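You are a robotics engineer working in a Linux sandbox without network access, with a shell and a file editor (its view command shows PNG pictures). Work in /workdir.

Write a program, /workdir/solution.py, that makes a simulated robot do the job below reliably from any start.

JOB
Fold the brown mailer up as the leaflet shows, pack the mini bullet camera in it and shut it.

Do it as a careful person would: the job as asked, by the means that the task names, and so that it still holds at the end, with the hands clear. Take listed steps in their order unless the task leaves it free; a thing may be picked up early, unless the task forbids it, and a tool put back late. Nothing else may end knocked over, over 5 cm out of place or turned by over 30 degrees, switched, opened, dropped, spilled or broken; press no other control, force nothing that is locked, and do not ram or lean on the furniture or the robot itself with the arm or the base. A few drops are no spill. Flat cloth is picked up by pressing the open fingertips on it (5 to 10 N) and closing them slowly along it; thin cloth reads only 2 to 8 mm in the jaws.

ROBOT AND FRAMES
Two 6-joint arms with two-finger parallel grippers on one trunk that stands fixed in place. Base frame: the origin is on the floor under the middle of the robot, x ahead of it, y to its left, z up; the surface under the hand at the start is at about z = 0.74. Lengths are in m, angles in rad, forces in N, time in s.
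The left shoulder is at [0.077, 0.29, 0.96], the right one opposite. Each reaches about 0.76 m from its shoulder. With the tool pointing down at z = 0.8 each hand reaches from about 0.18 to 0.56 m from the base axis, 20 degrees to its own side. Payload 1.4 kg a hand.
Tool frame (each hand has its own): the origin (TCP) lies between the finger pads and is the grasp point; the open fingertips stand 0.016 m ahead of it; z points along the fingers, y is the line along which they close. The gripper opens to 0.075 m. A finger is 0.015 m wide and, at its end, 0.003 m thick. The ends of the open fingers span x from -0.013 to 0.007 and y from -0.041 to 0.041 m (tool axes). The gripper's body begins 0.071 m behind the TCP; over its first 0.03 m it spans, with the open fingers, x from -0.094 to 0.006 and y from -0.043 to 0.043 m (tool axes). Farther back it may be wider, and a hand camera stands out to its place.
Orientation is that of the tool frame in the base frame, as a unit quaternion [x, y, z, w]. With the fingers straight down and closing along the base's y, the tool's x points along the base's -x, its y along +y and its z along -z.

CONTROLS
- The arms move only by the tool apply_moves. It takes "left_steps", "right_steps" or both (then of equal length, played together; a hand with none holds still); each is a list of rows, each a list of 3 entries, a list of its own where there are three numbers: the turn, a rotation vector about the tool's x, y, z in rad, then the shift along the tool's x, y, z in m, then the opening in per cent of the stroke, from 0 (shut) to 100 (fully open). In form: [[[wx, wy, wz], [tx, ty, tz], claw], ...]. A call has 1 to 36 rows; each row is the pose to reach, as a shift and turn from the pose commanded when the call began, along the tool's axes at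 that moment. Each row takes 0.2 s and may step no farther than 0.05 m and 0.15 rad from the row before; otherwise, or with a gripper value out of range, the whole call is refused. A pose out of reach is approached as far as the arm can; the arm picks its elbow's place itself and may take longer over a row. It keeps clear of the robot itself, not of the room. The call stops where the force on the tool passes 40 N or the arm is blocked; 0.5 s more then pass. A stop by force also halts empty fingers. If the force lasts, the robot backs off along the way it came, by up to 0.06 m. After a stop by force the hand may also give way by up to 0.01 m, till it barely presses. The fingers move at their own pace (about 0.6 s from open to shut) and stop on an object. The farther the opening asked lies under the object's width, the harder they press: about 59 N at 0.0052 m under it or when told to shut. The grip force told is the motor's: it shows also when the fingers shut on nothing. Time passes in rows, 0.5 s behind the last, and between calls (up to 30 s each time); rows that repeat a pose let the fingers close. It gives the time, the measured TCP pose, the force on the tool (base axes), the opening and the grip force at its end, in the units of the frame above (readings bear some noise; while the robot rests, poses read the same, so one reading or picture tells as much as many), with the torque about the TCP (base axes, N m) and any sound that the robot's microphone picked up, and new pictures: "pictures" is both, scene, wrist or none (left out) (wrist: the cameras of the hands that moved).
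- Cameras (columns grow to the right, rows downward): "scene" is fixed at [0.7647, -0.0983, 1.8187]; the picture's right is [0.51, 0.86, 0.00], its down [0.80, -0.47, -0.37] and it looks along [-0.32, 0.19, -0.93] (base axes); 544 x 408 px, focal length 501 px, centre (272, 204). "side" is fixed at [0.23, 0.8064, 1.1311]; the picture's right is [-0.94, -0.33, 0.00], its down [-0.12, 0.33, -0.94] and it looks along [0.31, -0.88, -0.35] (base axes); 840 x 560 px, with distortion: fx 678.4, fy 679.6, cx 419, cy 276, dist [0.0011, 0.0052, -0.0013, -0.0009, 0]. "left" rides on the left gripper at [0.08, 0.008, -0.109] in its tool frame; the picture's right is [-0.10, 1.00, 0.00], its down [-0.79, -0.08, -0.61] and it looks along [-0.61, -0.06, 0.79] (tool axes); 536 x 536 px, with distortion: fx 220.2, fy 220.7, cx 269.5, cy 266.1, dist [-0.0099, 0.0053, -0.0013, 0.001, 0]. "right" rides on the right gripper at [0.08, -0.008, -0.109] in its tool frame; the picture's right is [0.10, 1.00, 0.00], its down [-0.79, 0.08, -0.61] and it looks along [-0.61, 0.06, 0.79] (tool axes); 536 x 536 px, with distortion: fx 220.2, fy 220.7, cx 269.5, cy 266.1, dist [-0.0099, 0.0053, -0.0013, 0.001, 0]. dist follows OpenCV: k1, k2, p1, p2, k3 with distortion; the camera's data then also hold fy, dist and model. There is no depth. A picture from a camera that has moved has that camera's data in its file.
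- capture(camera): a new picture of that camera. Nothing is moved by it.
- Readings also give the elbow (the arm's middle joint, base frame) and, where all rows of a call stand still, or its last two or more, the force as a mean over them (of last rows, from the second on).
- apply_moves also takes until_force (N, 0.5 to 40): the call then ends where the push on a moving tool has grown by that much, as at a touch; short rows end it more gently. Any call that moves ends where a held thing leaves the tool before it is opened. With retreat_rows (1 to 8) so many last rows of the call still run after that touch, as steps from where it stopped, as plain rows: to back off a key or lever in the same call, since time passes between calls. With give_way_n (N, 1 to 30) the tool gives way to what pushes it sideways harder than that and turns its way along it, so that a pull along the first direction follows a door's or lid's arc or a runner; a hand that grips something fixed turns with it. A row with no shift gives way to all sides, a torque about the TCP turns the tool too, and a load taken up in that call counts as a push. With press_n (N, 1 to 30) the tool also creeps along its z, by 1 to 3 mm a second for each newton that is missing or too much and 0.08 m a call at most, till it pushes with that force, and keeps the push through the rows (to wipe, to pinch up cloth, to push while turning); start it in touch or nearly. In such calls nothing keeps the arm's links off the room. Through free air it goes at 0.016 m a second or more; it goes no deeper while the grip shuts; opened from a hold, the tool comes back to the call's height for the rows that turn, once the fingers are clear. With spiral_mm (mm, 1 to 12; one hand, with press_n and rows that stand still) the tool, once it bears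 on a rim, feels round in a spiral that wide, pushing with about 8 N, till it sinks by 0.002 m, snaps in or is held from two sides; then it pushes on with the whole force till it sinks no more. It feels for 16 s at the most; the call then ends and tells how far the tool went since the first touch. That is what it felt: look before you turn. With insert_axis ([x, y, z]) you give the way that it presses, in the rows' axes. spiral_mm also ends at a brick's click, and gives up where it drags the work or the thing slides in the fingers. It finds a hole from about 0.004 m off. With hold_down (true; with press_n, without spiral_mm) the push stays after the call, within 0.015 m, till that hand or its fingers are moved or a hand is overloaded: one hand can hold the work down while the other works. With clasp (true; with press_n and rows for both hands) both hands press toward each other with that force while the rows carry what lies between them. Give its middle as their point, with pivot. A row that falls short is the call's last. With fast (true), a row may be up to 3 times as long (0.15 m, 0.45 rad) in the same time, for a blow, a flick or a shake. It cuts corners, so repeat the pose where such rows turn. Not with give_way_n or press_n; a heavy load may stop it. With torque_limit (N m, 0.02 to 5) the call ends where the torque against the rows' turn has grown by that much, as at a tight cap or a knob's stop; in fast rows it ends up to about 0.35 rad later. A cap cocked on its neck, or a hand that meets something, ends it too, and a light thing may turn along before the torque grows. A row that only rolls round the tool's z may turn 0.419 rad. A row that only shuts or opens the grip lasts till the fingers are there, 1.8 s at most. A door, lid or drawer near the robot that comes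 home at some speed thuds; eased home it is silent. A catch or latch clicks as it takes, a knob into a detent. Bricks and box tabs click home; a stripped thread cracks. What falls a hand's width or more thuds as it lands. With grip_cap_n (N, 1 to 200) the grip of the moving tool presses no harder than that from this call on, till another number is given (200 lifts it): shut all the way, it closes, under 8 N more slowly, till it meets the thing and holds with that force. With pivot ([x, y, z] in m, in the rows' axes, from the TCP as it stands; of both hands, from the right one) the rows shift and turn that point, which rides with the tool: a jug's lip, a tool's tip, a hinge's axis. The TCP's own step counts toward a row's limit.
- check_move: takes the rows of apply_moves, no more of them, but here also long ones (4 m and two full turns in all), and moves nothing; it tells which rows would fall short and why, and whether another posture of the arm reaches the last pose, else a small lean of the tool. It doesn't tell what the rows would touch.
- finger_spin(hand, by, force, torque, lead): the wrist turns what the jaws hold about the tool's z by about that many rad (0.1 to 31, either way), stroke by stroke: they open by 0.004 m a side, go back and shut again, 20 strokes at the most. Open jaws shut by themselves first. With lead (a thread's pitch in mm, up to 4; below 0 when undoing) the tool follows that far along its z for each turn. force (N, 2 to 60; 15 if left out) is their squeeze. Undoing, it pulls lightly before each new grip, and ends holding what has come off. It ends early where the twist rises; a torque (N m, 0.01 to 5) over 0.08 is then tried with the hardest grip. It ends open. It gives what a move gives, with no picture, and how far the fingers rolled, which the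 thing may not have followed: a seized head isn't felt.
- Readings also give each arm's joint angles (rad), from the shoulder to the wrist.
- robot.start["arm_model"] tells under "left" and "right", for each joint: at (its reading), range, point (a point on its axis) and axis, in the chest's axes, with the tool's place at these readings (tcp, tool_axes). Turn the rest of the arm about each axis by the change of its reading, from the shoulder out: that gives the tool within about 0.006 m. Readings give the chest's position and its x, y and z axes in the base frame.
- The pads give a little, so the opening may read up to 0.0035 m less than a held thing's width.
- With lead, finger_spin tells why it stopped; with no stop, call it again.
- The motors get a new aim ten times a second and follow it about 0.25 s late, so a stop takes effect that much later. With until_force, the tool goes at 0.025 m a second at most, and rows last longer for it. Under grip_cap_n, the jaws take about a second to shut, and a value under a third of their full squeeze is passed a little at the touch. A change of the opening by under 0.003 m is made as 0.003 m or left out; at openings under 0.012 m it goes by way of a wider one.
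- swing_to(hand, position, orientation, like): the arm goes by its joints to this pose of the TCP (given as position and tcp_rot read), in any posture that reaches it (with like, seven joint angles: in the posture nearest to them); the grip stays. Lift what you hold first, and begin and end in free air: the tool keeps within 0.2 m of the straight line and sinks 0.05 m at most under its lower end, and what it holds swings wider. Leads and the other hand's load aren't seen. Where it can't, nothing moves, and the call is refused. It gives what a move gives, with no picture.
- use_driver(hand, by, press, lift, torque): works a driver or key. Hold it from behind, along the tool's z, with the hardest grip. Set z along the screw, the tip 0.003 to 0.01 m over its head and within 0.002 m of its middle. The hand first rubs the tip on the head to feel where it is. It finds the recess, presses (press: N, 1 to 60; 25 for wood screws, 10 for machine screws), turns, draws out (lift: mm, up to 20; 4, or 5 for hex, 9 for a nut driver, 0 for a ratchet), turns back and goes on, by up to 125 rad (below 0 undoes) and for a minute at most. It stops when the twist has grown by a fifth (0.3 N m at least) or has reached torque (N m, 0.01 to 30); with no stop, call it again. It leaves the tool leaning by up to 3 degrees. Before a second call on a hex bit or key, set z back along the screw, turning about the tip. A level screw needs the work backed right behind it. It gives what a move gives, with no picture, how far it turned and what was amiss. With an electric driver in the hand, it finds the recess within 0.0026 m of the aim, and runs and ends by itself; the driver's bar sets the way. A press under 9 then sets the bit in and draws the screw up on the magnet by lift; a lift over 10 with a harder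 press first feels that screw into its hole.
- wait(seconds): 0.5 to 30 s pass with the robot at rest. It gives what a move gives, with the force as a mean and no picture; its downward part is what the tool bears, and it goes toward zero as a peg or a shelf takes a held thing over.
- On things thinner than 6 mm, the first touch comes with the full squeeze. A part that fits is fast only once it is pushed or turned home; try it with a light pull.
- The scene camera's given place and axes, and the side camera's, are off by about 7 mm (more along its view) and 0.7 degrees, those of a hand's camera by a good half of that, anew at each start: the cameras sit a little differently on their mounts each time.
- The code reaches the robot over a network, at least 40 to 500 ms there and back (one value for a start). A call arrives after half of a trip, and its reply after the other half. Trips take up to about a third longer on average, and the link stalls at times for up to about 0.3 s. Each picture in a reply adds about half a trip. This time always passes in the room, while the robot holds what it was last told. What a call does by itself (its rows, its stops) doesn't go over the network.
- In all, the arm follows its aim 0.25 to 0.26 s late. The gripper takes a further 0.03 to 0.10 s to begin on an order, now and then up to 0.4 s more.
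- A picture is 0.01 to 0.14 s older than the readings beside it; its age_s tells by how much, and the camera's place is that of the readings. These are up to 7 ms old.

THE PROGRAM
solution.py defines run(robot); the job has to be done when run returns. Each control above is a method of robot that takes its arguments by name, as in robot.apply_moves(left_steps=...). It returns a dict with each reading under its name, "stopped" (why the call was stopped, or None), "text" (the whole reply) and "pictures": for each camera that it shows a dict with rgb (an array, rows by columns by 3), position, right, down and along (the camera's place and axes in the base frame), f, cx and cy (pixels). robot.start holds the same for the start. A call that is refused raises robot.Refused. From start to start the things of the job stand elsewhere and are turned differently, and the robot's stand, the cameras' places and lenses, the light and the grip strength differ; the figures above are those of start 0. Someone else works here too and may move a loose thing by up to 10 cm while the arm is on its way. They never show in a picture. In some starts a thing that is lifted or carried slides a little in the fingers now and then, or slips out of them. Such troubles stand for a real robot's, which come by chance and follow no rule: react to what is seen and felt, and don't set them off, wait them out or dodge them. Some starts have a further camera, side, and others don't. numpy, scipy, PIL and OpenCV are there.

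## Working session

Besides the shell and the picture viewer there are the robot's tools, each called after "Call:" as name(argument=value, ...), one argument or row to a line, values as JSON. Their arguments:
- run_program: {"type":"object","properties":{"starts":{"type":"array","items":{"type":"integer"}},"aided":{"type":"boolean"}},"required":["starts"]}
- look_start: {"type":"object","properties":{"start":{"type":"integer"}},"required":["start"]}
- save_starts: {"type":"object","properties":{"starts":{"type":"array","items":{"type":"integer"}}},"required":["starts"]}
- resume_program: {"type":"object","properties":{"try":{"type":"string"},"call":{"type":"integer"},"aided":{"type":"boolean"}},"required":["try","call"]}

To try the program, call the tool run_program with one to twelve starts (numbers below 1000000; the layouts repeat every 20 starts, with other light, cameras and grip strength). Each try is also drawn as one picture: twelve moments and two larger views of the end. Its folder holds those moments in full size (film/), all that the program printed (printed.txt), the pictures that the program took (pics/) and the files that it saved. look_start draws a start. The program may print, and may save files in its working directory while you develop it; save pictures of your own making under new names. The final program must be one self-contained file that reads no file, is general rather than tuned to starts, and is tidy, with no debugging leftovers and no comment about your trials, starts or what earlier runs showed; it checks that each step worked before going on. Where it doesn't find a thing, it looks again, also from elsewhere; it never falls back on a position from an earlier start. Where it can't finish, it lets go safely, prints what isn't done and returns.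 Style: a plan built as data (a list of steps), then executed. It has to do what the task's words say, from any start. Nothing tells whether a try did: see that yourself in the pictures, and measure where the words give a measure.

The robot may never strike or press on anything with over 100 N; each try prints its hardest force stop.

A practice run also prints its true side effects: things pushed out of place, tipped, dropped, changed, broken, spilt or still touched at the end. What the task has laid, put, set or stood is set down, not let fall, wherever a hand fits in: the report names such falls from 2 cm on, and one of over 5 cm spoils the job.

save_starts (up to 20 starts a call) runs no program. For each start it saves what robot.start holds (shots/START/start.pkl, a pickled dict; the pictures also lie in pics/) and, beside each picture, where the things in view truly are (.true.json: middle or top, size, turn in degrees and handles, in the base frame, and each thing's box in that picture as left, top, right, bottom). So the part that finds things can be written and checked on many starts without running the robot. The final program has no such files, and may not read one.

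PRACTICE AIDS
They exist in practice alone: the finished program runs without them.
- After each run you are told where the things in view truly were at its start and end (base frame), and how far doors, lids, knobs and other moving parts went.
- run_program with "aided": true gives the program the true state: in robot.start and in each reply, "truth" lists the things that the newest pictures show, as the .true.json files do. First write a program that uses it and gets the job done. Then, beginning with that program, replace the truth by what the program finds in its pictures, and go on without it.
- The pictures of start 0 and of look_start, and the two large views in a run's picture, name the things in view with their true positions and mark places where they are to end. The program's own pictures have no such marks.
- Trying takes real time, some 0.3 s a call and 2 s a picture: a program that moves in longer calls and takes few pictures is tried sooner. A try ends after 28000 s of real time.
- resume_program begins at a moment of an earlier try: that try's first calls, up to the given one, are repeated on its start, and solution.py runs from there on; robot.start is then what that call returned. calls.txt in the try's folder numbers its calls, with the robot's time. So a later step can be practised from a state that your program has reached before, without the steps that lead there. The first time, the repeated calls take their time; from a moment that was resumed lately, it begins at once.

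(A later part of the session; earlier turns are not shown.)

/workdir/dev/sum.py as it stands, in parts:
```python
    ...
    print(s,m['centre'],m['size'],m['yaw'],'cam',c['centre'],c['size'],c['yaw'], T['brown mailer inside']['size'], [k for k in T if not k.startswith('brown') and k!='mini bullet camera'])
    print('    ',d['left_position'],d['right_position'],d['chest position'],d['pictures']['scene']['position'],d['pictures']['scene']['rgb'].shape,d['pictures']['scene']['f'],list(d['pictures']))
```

View /workdir/dev/sides.png

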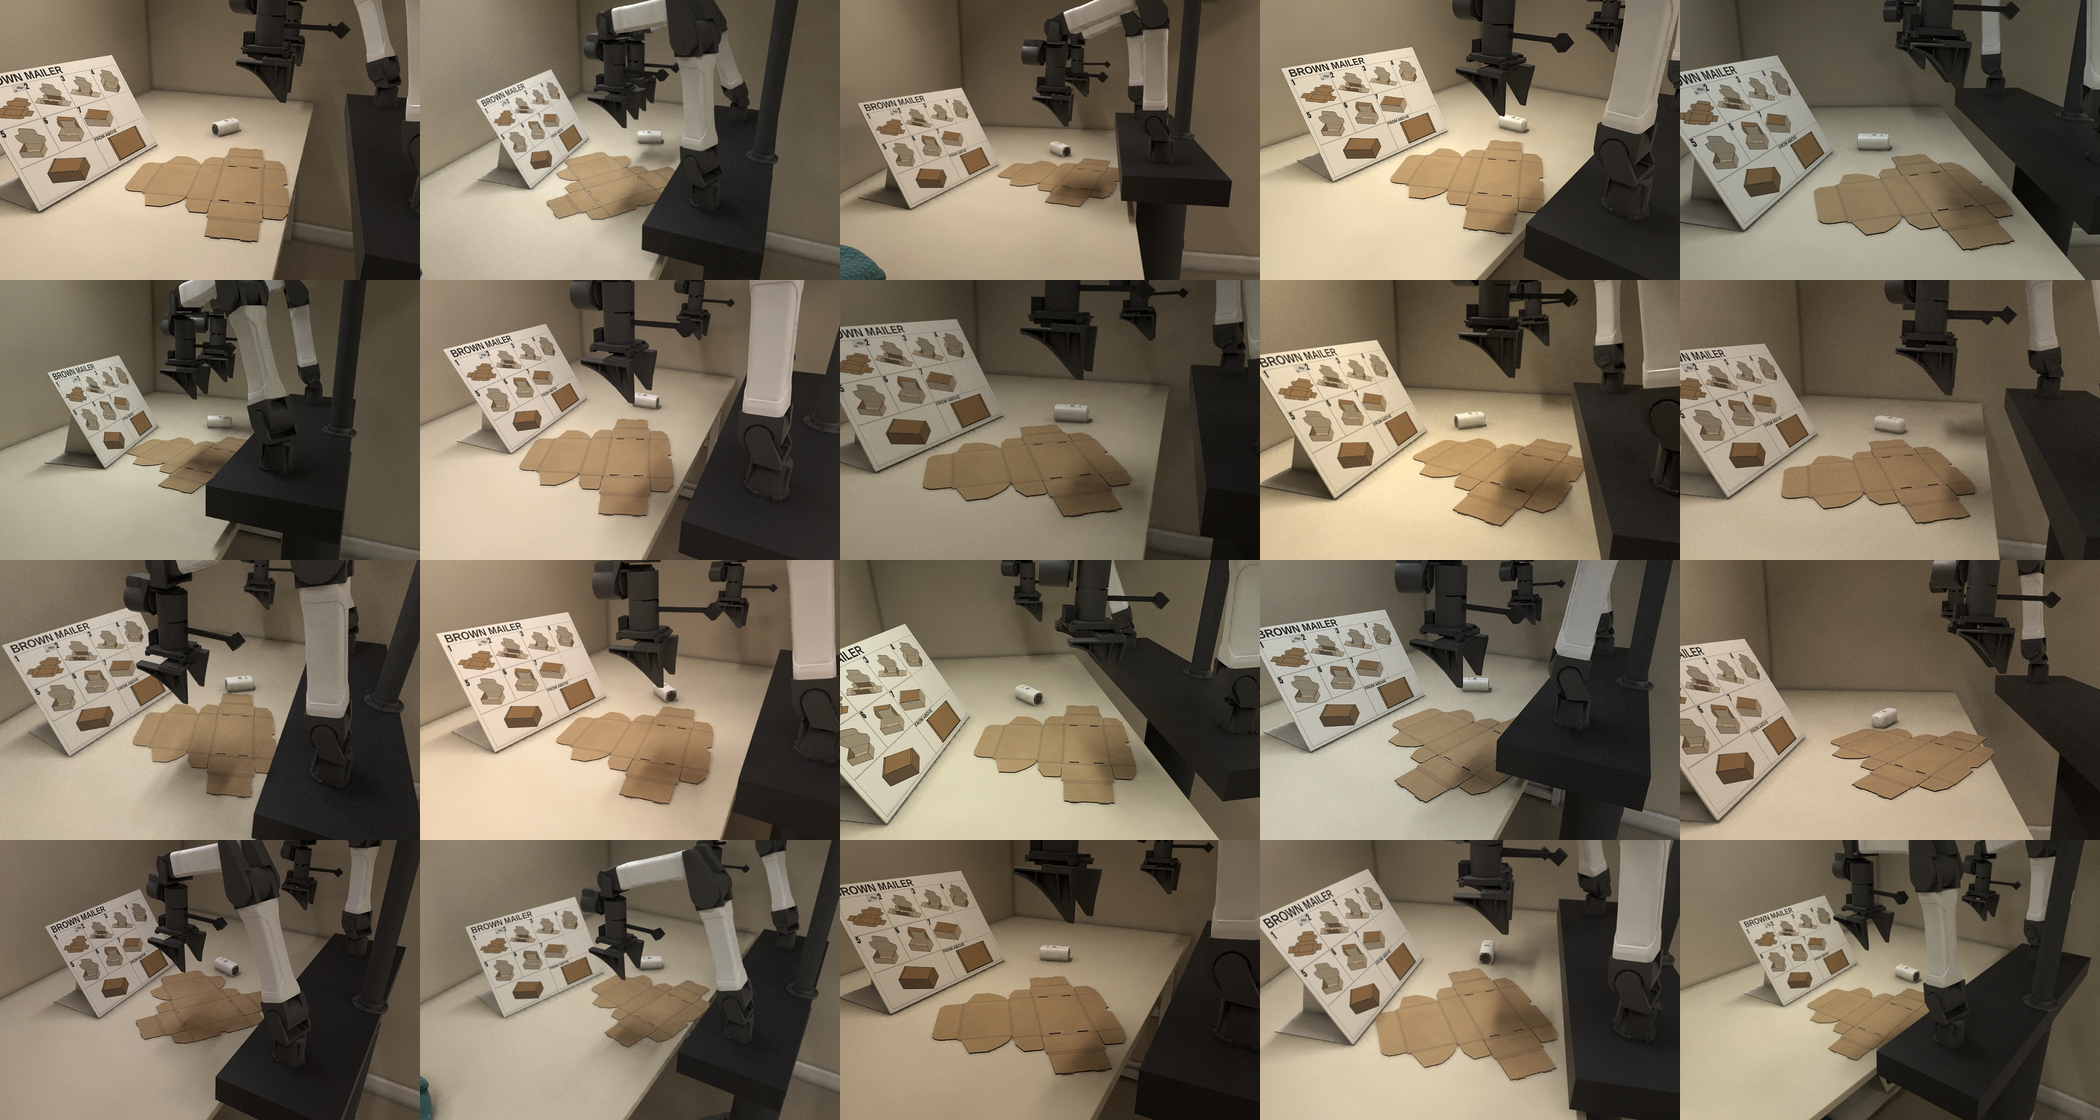

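View /workdir/dev/leaf.png

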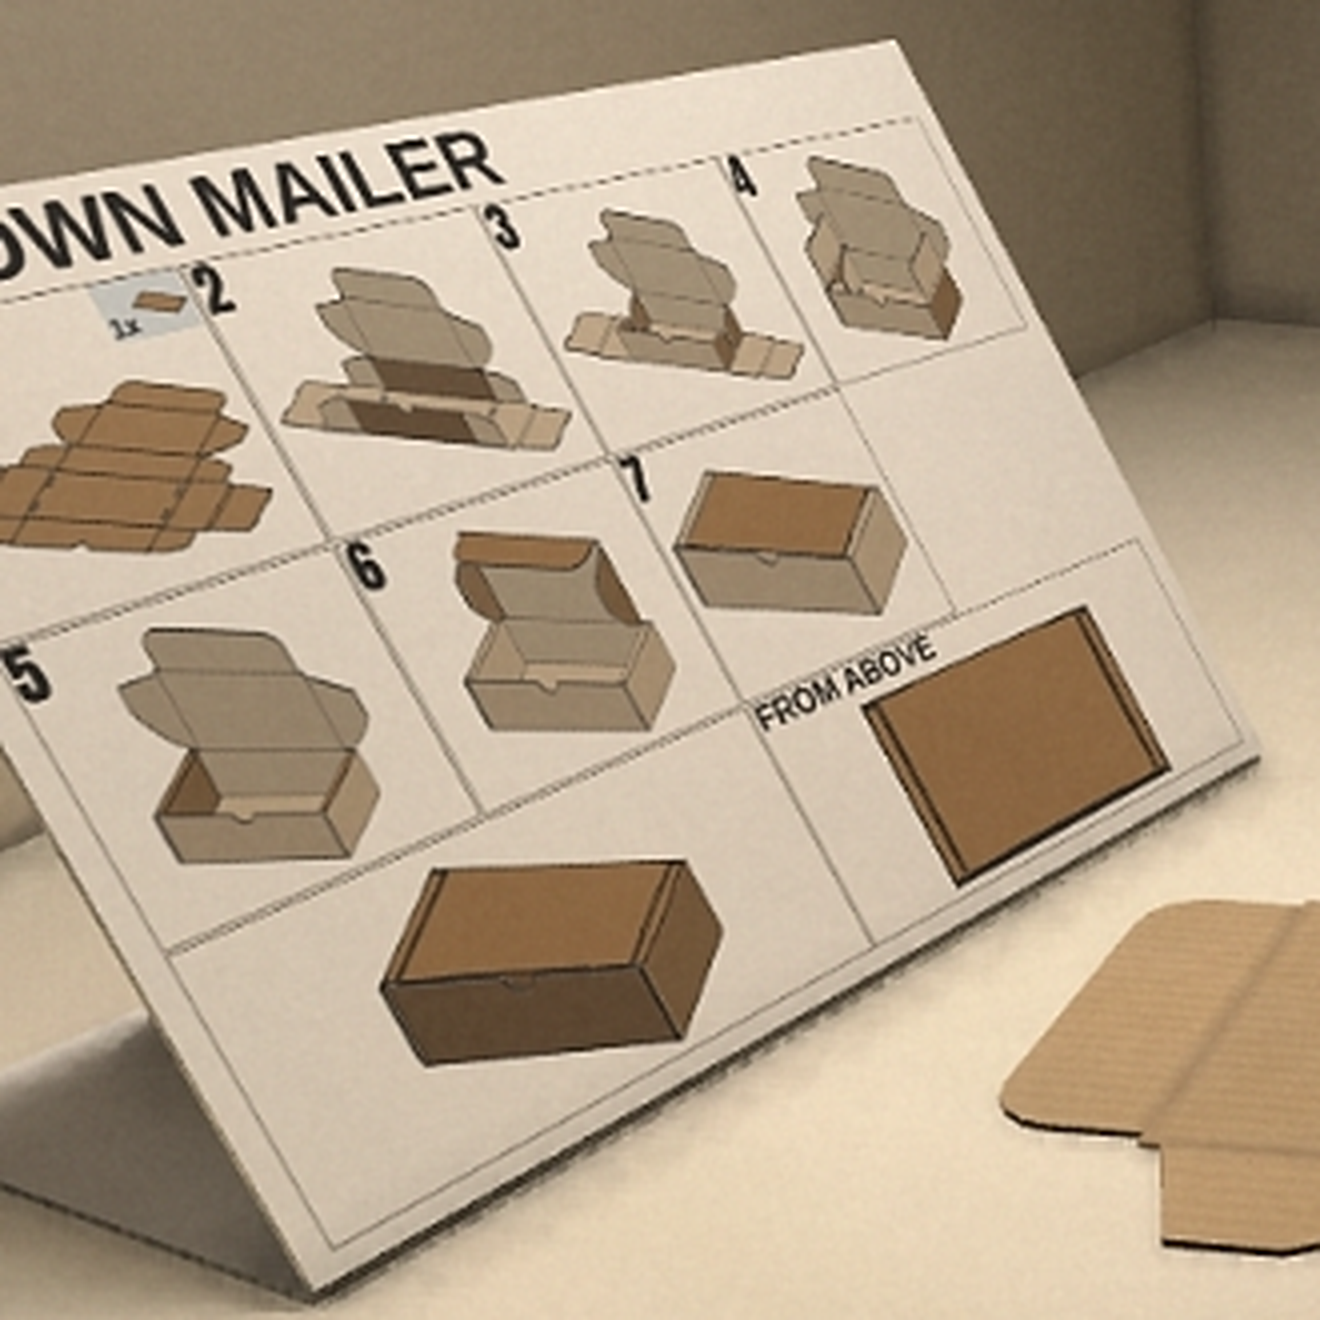

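```bash
cd /workdir; cat > dev/geo.py <<'E'
import json,pickle,numpy as np,cv2
acc={}
def truth(s):
    T={}
    for c in ['scene','left','right','side']:
        for t in json.load(open(f'shots/{s}/pics/000_{c}.true.json'))['things']: T[t['name']]=t
    return T
def frame(T):
    c=np.array(T['brown mailer']['centre'])
    a=np.array(T['brown mailer left inner wall']['centre'])-np.array(T['brown mailer right inner wall']['centre']); a[2]=0; a/=np.linalg.norm(a)
    u=np.array([a[1],-a[0],0]); return c,np.array([u,a,[0,0,1]])
if __name__=='__main__':
  for s in range(20):
    T=truth(s); c,R=frame(T)
    for k,t in T.items():
        if not k.startswith('brown'): continue
        for f in ['centre','pivot','top']:
            if f in t: acc.setdefault((k,f),[]).append(R@(np.array(t[f])-c))
        if 'handles' in t: acc.setdefault((k,'h'),[]).append(R@(np.array(t['handles'][0])-c))
  for k,v in sorted(acc.items()): print(k,len(v),np.round(np.mean(v,0)*1000,1))
E
python3 dev/geo.py
python3 - <<'E'
import sys; sys.path.insert(0,'/workdir/dev')
from geo import *
def proj(p,P):
    d=P-p['position']; x=d@p['right']/(d@p['along']); y=d@p['down']/(d@p['along'])
    if 'dist' in p:
        k1,k2,p1,p2,k3=p['dist']; r=x*x+y*y; g=1+k1*r+k2*r*r+k3*r**3
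        x,y=x*g+2*p1*x*y+p2*(r+2*x*x), y*g+p1*(r+2*y*y)+2*p2*x*y
    return p['f']*x+p['cx'],p.get('fy',p['f'])*y+p['cy']
out=[]
for s,cam in [(15,'scene'),(12,'side')]:
    d=pickle.load(open(f'shots/{s}/start.pkl','rb')); c,R=frame(truth(s))
    U,V=np.meshgrid(np.linspace(.29,-.14,860),np.linspace(.24,-.24,960),indexing='ij')
    P=c+U[...,None]*R[0]+V[...,None]*R[1]+[0,0,.002]
    x,y=proj(d['pictures'][cam],P)
    out.append(cv2.remap(d['pictures'][cam]['rgb'],x.astype('f4'),y.astype('f4'),cv2.INTER_CUBIC))
cv2.imwrite('dev/rect.png',np.hstack(out)[...,::-1])
from PIL import Image
W=Image.new('RGB',(1800,1200))
for i,(s,cam,b) in enumerate([(0,'side',(440,20,740,220)),(11,'side',(340,70,640,270)),(5,'scene',(200,20,425,170+50)),(10,'side',(240,100,540,300))]):
    im=Image.fromarray(pickle.load(open(f'shots/{s}/start.pkl','rb'))['pictures'][cam]['rgb']).crop(b)
    im=im.point(lambda v:255*(v/255)**.55).resize((im.width*3,im.height*3),Image.LANCZOS); W.paste(im,((i%2)*900,(i//2)*600))
W.save('dev/grip.png')
E
```

```text
Traceback (most recent call last):
  File "/workdir/dev/geo.py", line 14, in <module>
    T=truth(s); c,R=frame(T)
                    ~~~~~^^^
  File "/workdir/dev/geo.py", line 10, in frame
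    a=np.array(T['brown mailer left inner wall']['centre'])-np.array(T['brown mailer right inner wall']['centre']); a[2]=0; a/=np.linalg.norm(a)
               ~^^^^^^^^^^^^^^^^^^^^^^^^^^^^^^^^
KeyError: 'brown mailer left inner wall'
Traceback (most recent call last):
  File "<stdin>", line 11, in <module>
  File "/workdir/dev/geo.py", line 10, in frame
    a=np.array(T['brown mailer left inner wall']['centre'])-np.array(T['brown mailer right inner wall']['centre']); a[2]=0; a/=np.linalg.norm(a)
                                                                     ~^^^^^^^^^^^^^^^^^^^^^^^^^^^^^^^^^
KeyError: 'brown mailer right inner wall'
```

View /workdir/dev/rect.png

```text
The path /workdir/dev/rect.png does not exist. Please provide a valid path.
```

View /workdir/dev/grip.png

```text
The path /workdir/dev/grip.png does not exist. Please provide a valid path.
```

```bash
cd /workdir; python3 - <<'E'
import json
for s in range(20):
    S=set()
    for c in ['scene','left','right','side']:
        L=[t['name'] for t in json.load(open(f'shots/{s}/pics/000_{c}.true.json'))['things']]
        S|=set(L)
    print(s,len(S),sorted(x.replace('brown mailer ','') for x in S) if s in(1,2,5,13) else '')
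E
sed -i "s|    a=np.array(T\['brown mailer left inner wall'\].*|    y=np.radians(T['brown mailer']['yaw']); a=-np.array([np.cos(y),np.sin(y),0])|" dev/geo.py; python3 dev/geo.py
python3 - <<'E'
import sys; sys.path.insert(0,'/workdir/dev')
from geo import *
def proj(p,P):
    d=P-p['position']; x=d@p['right']/(d@p['along']); y=d@p['down']/(d@p['along'])
    if 'dist' in p:
        k1,k2,p1,p2,k3=p['dist']; r=x*x+y*y; g=1+k1*r+k2*r*r+k3*r**3
        x,y=x*g+2*p1*x*y+p2*(r+2*x*x), y*g+p1*(r+2*y*y)+2*p2*x*y
    return p['f']*x+p['cx'],p.get('fy',p['f'])*y+p['cy']
out=[]
for s,cam in [(15,'scene'),(12,'side')]:
    d=pickle.load(open(f'shots/{s}/start.pkl','rb')); c,R=frame(truth(s))
    U,V=np.meshgrid(np.linspace(.29,-.14,860),np.linspace(.24,-.24,960),indexing='ij')
    P=c+U[...,None]*R[0]+V[...,None]*R[1]+[0,0,.002]
    x,y=proj(d['pictures'][cam],P)
    out.append(cv2.remap(d['pictures'][cam]['rgb'],x.astype('f4'),y.astype('f4'),cv2.INTER_CUBIC))
cv2.imwrite('dev/rect.png',np.hstack(out)[...,::-1])
from PIL import Image
W=Image.new('RGB',(1800,1200))
for i,(s,cam,b) in enumerate([(0,'side',(440,20,740,220)),(11,'side',(340,70,640,270)),(5,'scene',(150,20,450,220)),(10,'side',(240,100,540,300))]):
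    im=Image.fromarray(pickle.load(open(f'shots/{s}/start.pkl','rb'))['pictures'][cam]['rgb']).crop(b)
    im=im.point(lambda v:255*(v/255)**.55).resize((im.width*3,im.height*3),Image.LANCZOS); W.paste(im,((i%2)*900,(i//2)*600))
W.save('dev/grip.png')
E
```

```text
0 16 
1 16 ['back wall', 'brown mailer', 'front wall', 'inside', 'left front ear', 'left outer wall', 'left wall top', 'lid', 'mini bullet camera', 'right back ear', 'right front ear', 'right inner wall', 'right lid wing', 'right outer wall', 'right wall top', 'tuck flap']
2 16 ['back wall', 'brown mailer', 'front wall', 'inside', 'left back ear', 'left front ear', 'left inner wall', 'left lid wing', 'left outer wall', 'left wall top', 'lid', 'mini bullet camera', 'right back ear', 'right front ear', 'right outer wall', 'tuck flap']
3 16 
4 16 
5 16 ['back wall', 'brown mailer', 'front wall', 'inside', 'left back ear', 'left front ear', 'left inner wall', 'left lid wing', 'left outer wall', 'left wall top', 'lid', 'mini bullet camera', 'right back ear', 'right inner wall', 'right outer wall', 'right wall top']
6 16 
7 16 
8 16 
9 16 
10 16 
11 16 
12 16 
13 16 ['back wall', 'brown mailer', 'front wall', 'inside', 'left back ear', 'left front ear', 'left inner wall', 'left lid wing', 'left outer wall', 'left wall top', 'lid', 'mini bullet camera', 'right back ear', 'right front ear', 'right outer wall', 'right wall top']
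14 16 
15 16 
16 16 
17 16 
18 16 
19 16 
('brown mailer', 'centre') 20 [0. 0. 0.]
('brown mailer back wall', 'centre') 20 [83.1  0.1  0. ]
('brown mailer back wall', 'pivot') 20 [53.9  0.1  0. ]
('brown mailer front wall', 'centre') 20 [-82.8   0.3   0. ]
('brown mailer front wall', 'pivot') 20 [-54.    0.1   0. ]
('brown mailer inside', 'top') 20 [4.1 0.2 2. ]
('brown mailer left back ear', 'centre') 19 [ 81.7 113.6   0. ]
('brown mailer left back ear', 'h') 19 [ 77.8 132.1   0. ]
('brown mailer left back ear', 'pivot') 19 [83.8 89.9  0. ]
('brown mailer left front ear', 'centre') 20 [-81.6 113.9   0. ]
('brown mailer left front ear', 'h') 20 [-77.7 131.9   0. ]
('brown mailer left front ear', 'pivot') 20 [-83.8  90.1   0. ]
('brown mailer left inner wall', 'centre') 19 [1.000e-01 1.867e+02 0.000e+00]
('brown mailer left inner wall', 'h') 19 [1.000e-01 2.077e+02 0.000e+00]
('brown mailer left inner wall', 'pivot') 19 [1.000e-01 1.582e+02 0.000e+00]
('brown mailer left lid wing', 'centre') 16 [165.  103.2   0. ]
('brown mailer left lid wing', 'h') 16 [176.1 123.1   0. ]
('brown mailer left lid wing', 'pivot') 16 [162.9  82.1   0. ]
('brown mailer left outer wall', 'centre') 20 [ -0.  122.6   0. ]
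('brown mailer left outer wall', 'pivot') 20 [-0.  93.4  0. ]
('brown mailer left wall top', 'centre') 20 [  0.  154.9   0. ]
('brown mailer left wall top', 'pivot') 20 [  0.  151.4   0. ]
('brown mailer lid', 'centre') 20 [1.643e+02 1.000e-01 0.000e+00]
('brown mailer lid', 'pivot') 20 [1.119e+02 1.000e-01 0.000e+00]
('brown mailer right back ear', 'centre') 19 [  81.5 -113.5    0. ]
('brown mailer right back ear', 'h') 19 [  77.8 -131.8    0. ]
('brown mailer right back ear', 'pivot') 19 [ 83.7 -89.8   0. ]
('brown mailer right front ear', 'centre') 18 [ -81.8 -113.5    0. ]
('brown mailer right front ear', 'h') 18 [ -77.7 -131.9    0. ]
('brown mailer right front ear', 'pivot') 18 [-83.9 -89.8   0. ]
('brown mailer right inner wall', 'centre') 6 [  -0.3 -186.8    0. ]
('brown mailer right inner wall', 'h') 6 [  -0.3 -207.4    0. ]
('brown mailer right inner wall', 'pivot') 6 [  -0.5 -157.9    0. ]
('brown mailer right lid wing', 'centre') 2 [ 165.1 -103.     0. ]
('brown mailer right lid wing', 'h') 2 [ 175.6 -123.     0. ]
('brown mailer right lid wing', 'pivot') 2 [162.8 -81.8   0. ]
('brown mailer right outer wall', 'centre') 20 [  -0.  -122.4    0. ]
('brown mailer right outer wall', 'pivot') 20 [ -0.2 -93.1   0. ]
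('brown mailer right wall top', 'centre') 16 [  -0.2 -154.8    0. ]
('brown mailer right wall top', 'pivot') 16 [   0.  -151.2    0. ]
('brown mailer tuck flap', 'centre') 5 [242.1   0.4   0. ]
('brown mailer tuck flap', 'h') 5 [2.596e+02 2.000e-01 0.000e+00]
('brown mailer tuck flap', 'pivot') 5 [216.6   0.5   0. ]
```

View /workdir/dev/rect.png

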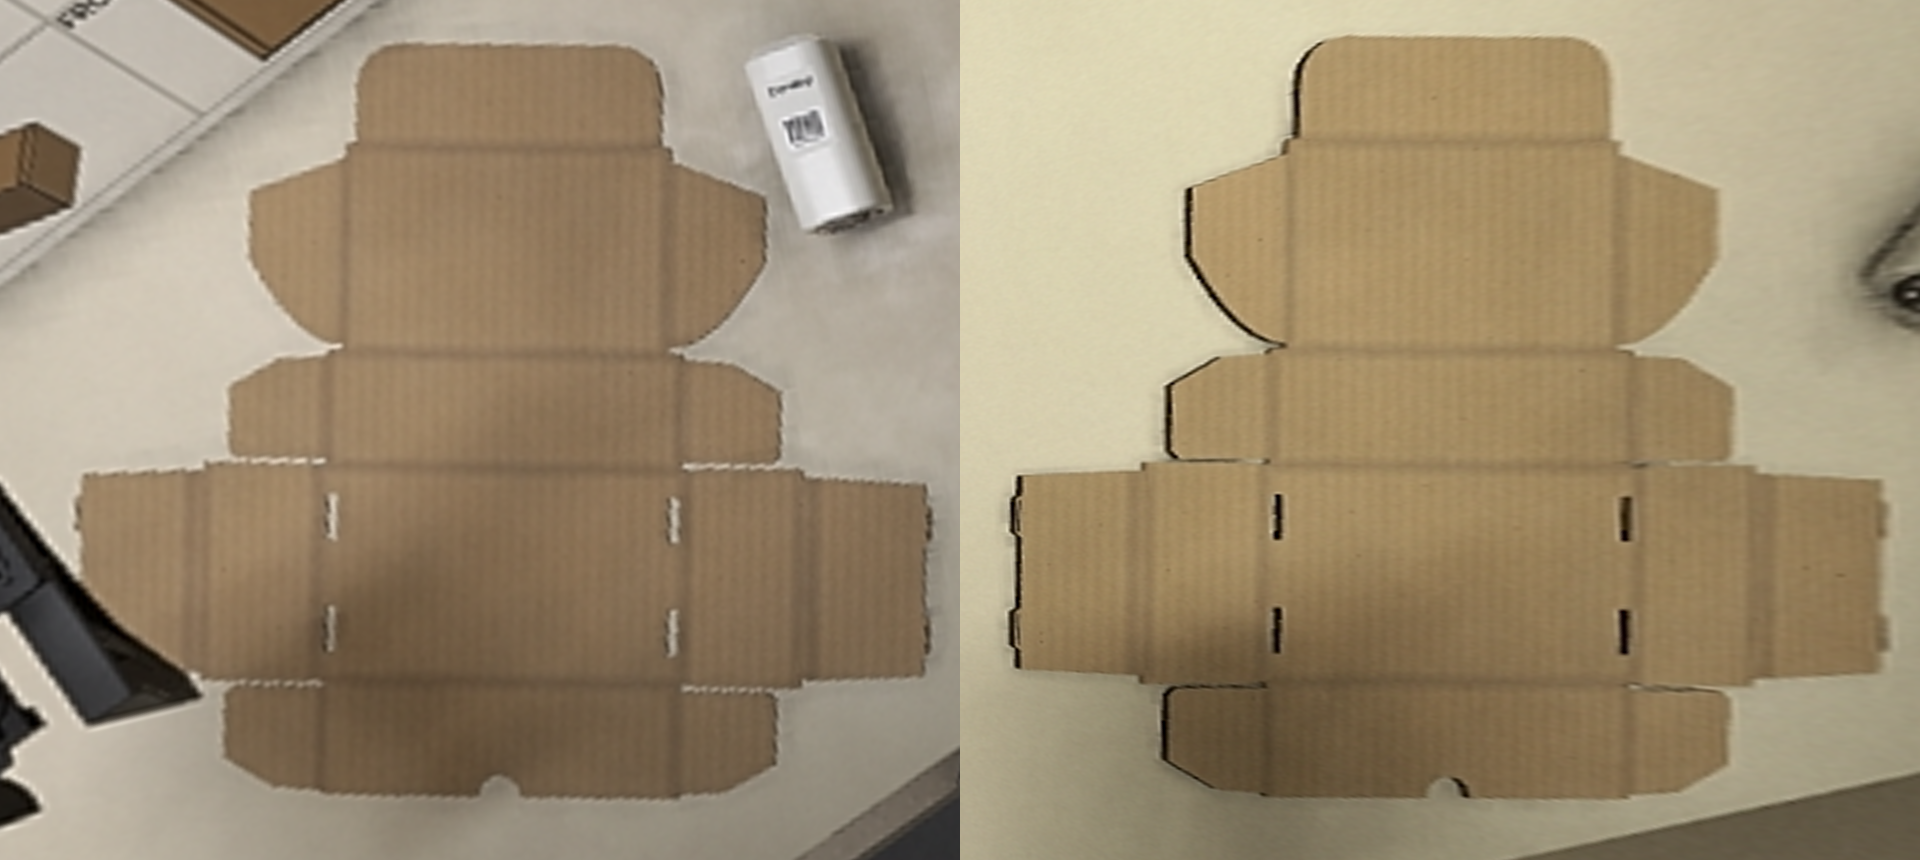

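View /workdir/dev/grip.png

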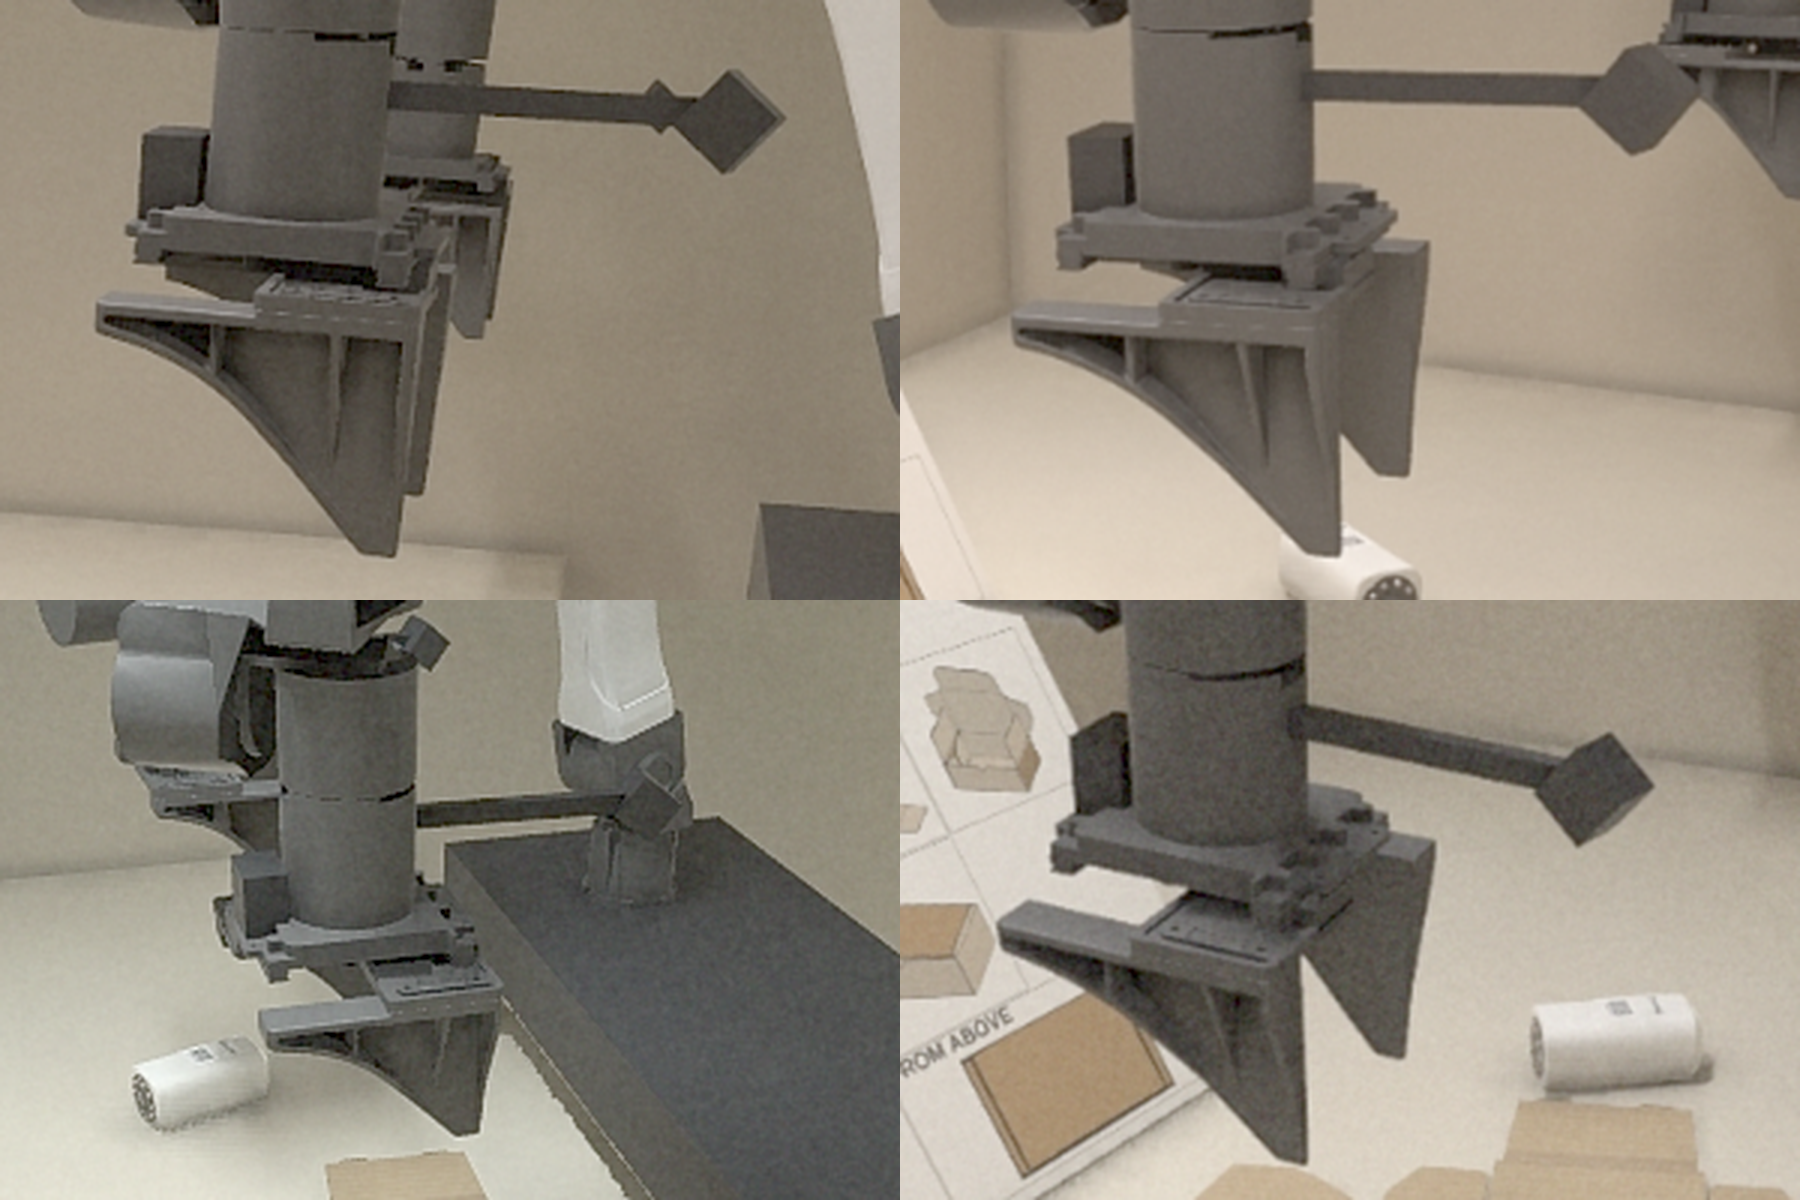

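```bash
cd /workdir; cat > dev/kin0.py <<'E'
import pickle,numpy as np
from scipy.spatial.transform import Rotation as Rot
np.set_printoptions(precision=4,suppress=True,linewidth=150)
for s in [0,1,5]:
  d=pickle.load(open(f'shots/{s}/start.pkl','rb'))
  for h in ['left','right']:
    m=d['arm_model'][h]
    P=np.array(m['point']);A=np.array(m['axis']);t=np.array(m['tcp']);R=np.array(m['tool_axes']).T
    zero=np.array([0,0,0,np.pi/2,np.pi/2,np.pi/2,0])
    for i in range(7):
        if i==2: continue
        r=Rot.from_rotvec(A[i]/np.linalg.norm(A[i])*(zero[i]-m['at'][i])).as_matrix()
        p=P[i].copy()
        P[i+1:]=(P[i+1:]-p)@r.T+p;A[i+1:]=A[i+1:]@r.T;t=r@(t-p)+p;R=r@R
    print(s,h);print(np.hstack([P,A]));print(t,R.ravel())
E
python3 dev/kin0.py | head -40; python3 -c "
import os
for g in ['osmesa','egl','glfw']:
    os.system('MUJOCO_GL=%s python3 -c \"import mujoco; m=mujoco.MjModel.from_xml_string(chr(60)+\'mujoco/\'+chr(62)); r=mujoco.Renderer(m); print(1)\" 2>&1 | tail -1'%g)
"
```

```text
0 left
[[ 0.06    0.3    -0.0409  0.      0.     -1.    ]
 [ 0.08    0.2999  0.     -0.      1.      0.    ]
 [ 0.08    0.2999  0.      0.      0.      0.    ]
 [ 0.08    0.3     0.264  -0.      1.      0.    ]
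 [ 0.325   0.3     0.3241 -0.      1.      0.    ]
 [ 0.3645  0.3     0.25    1.     -0.      0.    ]
 [ 0.325   0.3     0.2147 -0.     -0.      1.    ]]
[0.281  0.3    0.0837] [-1.     -0.0001  0.     -0.0001  1.      0.     -0.      0.     -1.    ]
0 right
[[ 0.06   -0.3    -0.0409  0.      0.      1.    ]
 [ 0.08   -0.2999  0.      0.0001  1.      0.    ]
 [ 0.08   -0.2999  0.      0.      0.      0.    ]
 [ 0.08   -0.3     0.264   0.0001  1.      0.    ]
 [ 0.3251 -0.3     0.324   0.0001  1.      0.    ]
 [ 0.3645 -0.3001  0.25   -1.      0.0001  0.0001]
 [ 0.325  -0.3     0.2147 -0.0001  0.     -1.    ]]
[ 0.281  -0.3     0.0837] [-1.0001  0.0001 -0.0001  0.      1.      0.      0.0001  0.0001 -1.    ]
1 left
[[ 0.06    0.3    -0.0409  0.      0.     -1.    ]
 [ 0.0799  0.3    -0.      0.      1.      0.    ]
 [ 0.0799  0.3    -0.      0.      0.      0.    ]
 [ 0.08    0.3     0.264   0.      1.      0.    ]
 [ 0.325   0.2999  0.324   0.      1.      0.    ]
 [ 0.3646  0.3     0.25    1.      0.      0.0001]
 [ 0.325   0.3     0.2147 -0.      0.      1.    ]]
[0.2811 0.2999 0.0837] [-1.     -0.0001  0.     -0.      1.     -0.     -0.      0.     -1.    ]
1 right
[[ 0.06   -0.3    -0.0409  0.      0.      1.    ]
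 [ 0.08   -0.3    -0.      0.0001  1.      0.    ]
 [ 0.08   -0.3    -0.      0.      0.      0.    ]
 [ 0.0801 -0.3     0.264   0.0001  1.      0.    ]
 [ 0.325  -0.3     0.324   0.0001  1.      0.    ]
 [ 0.3645 -0.3     0.2501 -1.      0.     -0.0001]
 [ 0.3251 -0.3     0.2148  0.0002 -0.     -1.    ]]
[ 0.281  -0.3     0.0837] [-1.      0.      0.0002  0.      1.     -0.     -0.0002 -0.0001 -1.    ]
5 left
[[ 0.06    0.3    -0.0409  0.      0.     -1.    ]
 [ 0.08    0.3     0.     -0.0001  1.      0.    ]
 [ 0.08    0.3     0.      0.      0.      0.    ]
AttributeError: 'NoneType' object has no attribute 'glGetError'
AttributeError: 'NoneType' object has no attribute 'eglQueryString'
mujoco.FatalError: an OpenGL platform library has not been loaded into this process, this most likely means that a valid OpenGL context has not been created before mjr_makeContext was called
```

```bash
cd /workdir
cat > dev/lib.py <<'E'
import numpy as np, pickle, json, cv2
from scipy.spatial.transform import Rotation as Rot, Slerp
np.set_printoptions(precision=4, suppress=True, linewidth=170)
TABLE=0.74
def rv(v): return Rot.from_rotvec(np.asarray(v,float)).as_matrix()
def rlog(R): return Rot.from_matrix(R).as_rotvec()
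def Rz(a): return rv([0,0,np.radians(a)])
def Rx(a): return rv([np.radians(a),0,0])
def Ry(a): return rv([0,np.radians(a),0])
DOWN=np.diag([-1.,1,-1])
def pose(p,R):
    T=np.eye(4);T[:3,:3]=R;T[:3,3]=p;return T
def inv(T): return pose(-T[:3,:3].T@T[:3,3],T[:3,:3].T)
def ap(T,p): return np.asarray(p)@T[:3,:3].T+T[:3,3]
def lerp(A,B,s): return pose(A[:3,3]+s*(B[:3,3]-A[:3,3]),A[:3,:3]@rv(s*rlog(A[:3,:3].T@B[:3,:3])))
def tippose(p,R,tip): return pose(np.asarray(p)-R@np.asarray(tip),R)
class Bot:
    def __init__(s,robot,state=None):
        s.r=robot; s.last=robot.start; s.n=0; s.truth={}; s.log=[]
        s.cmd={h:s.read(h) for h in('left','right')}
        s.claw={h:100. for h in s.cmd}
        s.note(robot.start)
    def read(s,h): return pose(s.last[h+'_position'],Rot.from_quat(s.last[h+'_tcp_rot']).as_matrix())
    def note(s,r):
        if 'left_position' in r: s.last=r
        for t in r.get('truth') or []: s.truth[t['name'].replace('brown mailer ','')]=t
    def angles(s): return {k:round(t['now']) for k,t in s.truth.items() if 'now' in t and abs(t['now'])>0.5}
    def box(s):
        t=s.truth['brown mailer']; return pose([*t['centre'][:2],TABLE],Rz(t['yaw']+90))
    def go(s,step=0.03,turn=0.12,hold=1,show=True,**kw):
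        W={h:kw.pop(h) for h in('left','right') if h in kw}
        W={h:[(w if isinstance(w,tuple) else (w,None)) for w in (v if isinstance(v,list) else [v])] for h,v in W.items()}
        cur={h:(s.cmd[h],s.claw[h]) for h in W}; rows={h:[] for h in W}
        for i in range(max(map(len,W.values()))):
            nx={}
            for h in W:
                T,c=W[h][min(i,len(W[h])-1)]; nx[h]=(cur[h][0] if T is None else T,cur[h][1] if c is None else c)
            n=max(max(np.linalg.norm(nx[h][0][:3,3]-cur[h][0][:3,3])/step,np.linalg.norm(rlog(cur[h][0][:3,:3].T@nx[h][0][:3,:3]))/turn,1) for h in W); n=int(np.ceil(n-1e-6))
            for h in W: rows[h]+=[(lerp(cur[h][0],nx[h][0],(k+1)/n),nx[h][1]) for k in range(n)]
            cur=nx
        for h in W: rows[h]+=[cur[h]]*hold
        N=len(next(iter(rows.values()))); pics=kw.pop('pictures',None)
        for a in range(0,N,36):
            arg=dict(kw)
            for h in W:
                I=inv(s.cmd[h]); arg[h+'_steps']=[[rlog((I@T)[:3,:3]).tolist(),(I@T)[:3,3].tolist(),float(c)] for T,c in rows[h][a:a+36]]
            if pics and a+36>=N: arg['pictures']=pics
            r=s.r.apply_moves(**arg); s.note(r); s.n+=1
            for h in W: s.cmd[h],s.claw[h]=rows[h][a:a+36][-1]
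            if r['stopped']:
                print('STOP',r['stopped'])
                for h in W: s.cmd[h]=s.read(h)
                break
        if show:
            for h in W: s.show(h)
        return r
    def show(s,h):
        T=s.read(h);C=s.cmd[h]
        print(s.n,h,'t',s.last['t'],'p',T[:3,3],'err',np.round((T[:3,3]-C[:3,3])*1000,1),np.round(np.degrees(rlog(T[:3,:3]@C[:3,:3].T)),1),'F',s.last[h+'_contact_force'],'w',s.last[h+'_width'])
    def cap(s,c):
        r=s.r.capture(camera=c); s.note(r); s.n+=1; return r
E
cat > dev/mk.sh <<'E'
#!/bin/bash
cd /workdir; cat dev/lib.py "$@" > solution.py; python3 -m py_compile solution.py
E
chmod +x dev/mk.sh
cat > dev/e1.py <<'E'
def run(robot):
    b=Bot(robot); B=b.box(); print(B)
    def P(u,v,z,yaw=0,R=np.eye(3)): return B@tippose([u,v,z],R@Rz(yaw)@DOWN,[0,0,.016])
    r=b.go(left=(P(0,.03,.12),0),right=(P(0,-.25,.12),0),pictures='both'); print(r['text']); print(r.keys())
    r=b.go(left=P(0,.03,.03),pictures='wrist')
    r=b.go(left=P(0,.03,-.02),until_force=4,step=.004); print(r['text'])
    r=b.go(left=b.cmd['left'],hold=3); print(r['text'])
    r=b.go(left=b.cmd['left'],hold=5,press_n=8,hold_down=True,pictures='both'); print(r['text'])
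    r=b.cap('side'); print(r['text'],r.keys())
    r=b.go(right=P(0,-.25,.03))
    for z in np.arange(.02,-.025,-.004): b.go(right=P(0,-.25,z))
    b.go(right=P(0,-.25,.02),pictures='both')
    b.go(right=P(0,-.25,.1),pictures='both')
    b.go(left=P(0,.03,.12))
E
dev/mk.sh dev/e1.py
```

```text
(no output)
```

Call:
run_program(
  starts=[0],
  aided=true,
)

```text
start 0: the program ran to its end; ended at 30 s after 22 calls; force stops 0; side effects: none; picture: runs/002_start0/film.png
truly, at the start (base frame, m): brown mailer middle [0.401, 0.1, 0.741], turned -80.0 degrees; mini bullet camera middle [0.537, -0.235, 0.761], turned 145.0 degrees; brown mailer inside top [0.405, 0.101, 0.743], turned -80.0 degrees; brown mailer front wall middle [0.319, 0.086, 0.741], turned to 0.0 degrees (shut 90.0, open 0.0); brown mailer left front ear middle [0.301, 0.199, 0.741], turned to -0.0 degrees (shut 90.0, open 0.0); brown mailer left outer wall middle [0.38, 0.221, 0.741], turned to -0.0 degrees (shut 90.0, open 0.0); brown mailer right front ear middle [0.339, -0.025, 0.741], turned to -0.0 degrees (shut 90.0, open 0.0); brown mailer left wall top middle [0.375, 0.253, 0.741], turned to 0.0 degrees (shut 90.0, open 0.0); brown mailer back wall middle [0.483, 0.114, 0.741], turned to -0.0 degrees (shut 90.0, open 0.0); brown mailer left inner wall middle [0.369, 0.284, 0.741], turned to 0.0 degrees (shut 90.0, open 0.0); brown mailer right outer wall middle [0.421, -0.02, 0.741], turned to -0.0 degrees (shut 90.0, open 0.0); brown mailer left back ear middle [0.462, 0.226, 0.741], turned to 0.0 degrees (shut 90.0, open 0.0); brown mailer right wall top middle [0.427, -0.052, 0.741], turned to 0.0 degrees (shut 90.0, open 0.0); brown mailer right back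 ear middle [0.5, 0.002, 0.741], turned to 0.0 degrees (shut 90.0, open 0.0); brown mailer right inner wall middle [0.432, -0.084, 0.741], turned to 0.0 degrees (shut 90.0, open 0.0); brown mailer lid middle [0.563, 0.128, 0.741], turned to -0.0 degrees (shut 90.0, open 0.0)
truly, at the end (base frame, m): brown mailer middle [0.401, 0.1, 0.741], turned -80.0 degrees; mini bullet camera middle [0.537, -0.235, 0.761], turned 145.0 degrees; brown mailer inside top [0.405, 0.101, 0.743], turned -80.0 degrees; brown mailer right inner wall middle [0.432, -0.084, 0.742], turned to -0.0 degrees (shut 90.0, open 0.0); brown mailer front wall middle [0.319, 0.086, 0.742], turned to 0.0 degrees (shut 90.0, open 0.0); brown mailer back wall middle [0.483, 0.114, 0.741], turned to -0.0 degrees (shut 90.0, open 0.0); brown mailer left outer wall middle [0.38, 0.221, 0.742], turned to 0.0 degrees (shut 90.0, open 0.0); brown mailer right wall top middle [0.427, -0.052, 0.742], turned to -0.0 degrees (shut 90.0, open 0.0); brown mailer left front ear middle [0.301, 0.199, 0.742], turned to 0.0 degrees (shut 90.0, open 0.0); brown mailer left back ear middle [0.462, 0.226, 0.742], turned to 0.0 degrees (shut 90.0, open 0.0); brown mailer left wall top middle [0.375, 0.253, 0.742], turned to -0.0 degrees (shut 90.0, open 0.0); brown mailer right outer wall middle [0.421, -0.02, 0.742], turned to 0.0 degrees (shut 90.0, open 0.0); brown mailer right front ear middle [0.339, -0.025, 0.742], turned to 0.0 degrees (shut 90.0, open 0.0); brown mailer left inner wall middle [0.369, 0.284, 0.742], turned to -0.0 degrees (shut 90.0, open 0.0); brown mailer right back ear middle [0.5, 0.002, 0.742], turned to 0.0 degrees (shut 90.0, open 0.0); brown mailer lid middle [0.563, 0.128, 0.741], turned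 to 0.0 degrees (shut 90.0, open 0.0)
truly, parts that move: brown mailer front wall turns from 90 (shut) to 0 (open) degrees: 0 at the start, 0 to 0 on the way, 0 at the end; brown mailer left front ear turns from 90 (shut) to 0 (open) degrees: -0 at the start, -0 to -0 on the way, 0 at the end; brown mailer left outer wall turns from 90 (shut) to 0 (open) degrees: -0 at the start, -0 to -0 on the way, 0 at the end; brown mailer right front ear turns from 90 (shut) to 0 (open) degrees: -0 at the start, -0 to -0 on the way, 0 at the end; brown mailer left wall top turns from 90 (shut) to 0 (open) degrees: 0 at the start, 0 to 0 on the way, -0 at the end; brown mailer back wall turns from 90 (shut) to 0 (open) degrees: -0 at the start, -0 to -0 on the way, -0 at the end; brown mailer left inner wall turns from 90 (shut) to 0 (open) degrees: 0 at the start, 0 to 0 on the way, -0 at the end; brown mailer right outer wall turns from 90 (shut) to 0 (open) degrees: -0 at the start, -0 to -0 on the way, 0 at the end
ce: [-1.12, 0.45, 5.1]
left_still pressing with: 8
left_ft_torque: [0.03, 0.01, -0.01]
left_width: 0.0
left_grip_force: 42.7
left_joint angles: [0.412, 0.792, 0.0, 1.641, 0.695, 1.562, 0.574]
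left_elbow: [0.251, 0.217, 1.1449]
right_position: [0.4473, -0.1475, 0.8793]
right_tcp_rot: [-0.091, 0.996, 0.003, 0.008]
right_contact_force: [-0.3, -0.5, -0.1]
right_mean force: [-0.34, 0.0, 0.05]
right_ft_torque: [-0.02, 0.01, 0.0]
right_width: 0.0
right_grip_force: 45.7
right_joint angles: [0.356, 0.775, 0.0, 1.15, 1.201, 1.569, 0.175]
right_elbow: [0.2519, -0.2291, 1.149]
left joints allow a turn about the tool's z of: [2.793, -1.396]
chest position: [-0.0002, -0.0, 0.9599]
chest axes: [[1.0, 0.0, 0.0001], [0.0, 1.0, 0.0], [-0.0001, 0.0, 1.0]]
taken dict_keys(['stopped', 'text', 'taken', 'truth', 'pictures'])
7 right t 13.3 p [ 0.4482 -0.1459  0.795 ] err [3.8 0.3 9. ] [ 0.7 -1.2  0.4] F [0.1, -0.4, 0.3] w 0.0
8 right t 14.3 p [ 0.4493 -0.1452  0.7855] err [4.9 1.  9.5] [ 0.7 -1.2  0.4] F [1.5, -0.2, 0.4] w 0.0
9 right t 15.3 p [ 0.4499 -0.1456  0.7818] err [5.5 0.6 9.8] [ 0.7 -1.2  0.4] F [-0.3, 0.1, 0.8] w 0.0
10 right t 16.4 p [ 0.4496 -0.1451  0.7776] err [5.2 1.1 9.6] [ 0.7 -1.3  0.4] F [0.8, 0.0, 1.5] w 0.0
11 right t 17.4 p [ 0.4499 -0.1456  0.7743] err [ 5.5  0.6 10.3] [ 0.6 -1.2  0.3] F [0.3, -0.7, 1.5] w 0.0
12 right t 18.4 p [ 0.4503 -0.146   0.7709] err [ 5.9  0.2 10.9] [ 0.7 -1.3  0.3] F [0.2, 0.5, 1.1] w 0.0
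13 right t 19.5 p [ 0.4502 -0.1461  0.7665] err [ 5.8  0.1 10.5] [ 0.7 -1.2  0.3] F [-0.9, -0.3, 0.6] w 0.0
14 right t 20.5 p [ 0.4503 -0.1453  0.7618] err [5.9 0.9 9.8] [ 0.6 -1.1  0.3] F [-0.1, 0.2, 1.1] w 0.0
15 right t 21.6 p [ 0.451  -0.1452  0.7577] err [6.6 1.  9.7] [ 0.6 -1.2  0.3] F [1.1, 0.4, 2.2] w 0.0
16 right t 22.6 p [ 0.4513 -0.1447  0.7563] err [ 6.9  1.5 12.3] [ 0.6 -1.3  0.4] F [-1.6, -0.3, 2.7] w 0.0
17 right t 23.6 p [ 0.4512 -0.1446  0.7562] err [ 6.8  1.6 16.2] [ 0.6 -1.3  0.4] F [1.5, 1.0, 5.1] w 0.0
18 right t 24.6 p [ 0.4512 -0.1456  0.756 ] err [ 6.8  0.6 20. ] [ 0.6 -1.3  0.3] F [0.5, 0.6, 6.4] w 0.0
19 right t 25.7 p [ 0.4513 -0.1458  0.7558] err [ 6.9  0.4 23.8] [ 0.7 -1.3  0.2] F [0.8, 0.8, 7.2] w 0.0
20 right t 26.9 p [ 0.4453 -0.1481  0.7709] err [ 0.9 -1.9 -5.1] [ 0.2 -0.1  0.3] F [2.0, 0.8, -0.5] w 0.0
21 right t 28.5 p [ 0.445  -0.1493  0.8488] err [ 0.6 -3.1 -7.2] [0.1 0.  0.3] F [0.0, -0.4, -1.5] w 0.0
22 left t 30.3 p [0.3916 0.1287 0.847 ] err [ -4.2  -0.8 -29. ] [ 0.   0.8 -0.4] F [-0.4, -0.3, -0.6] w 0.0
```

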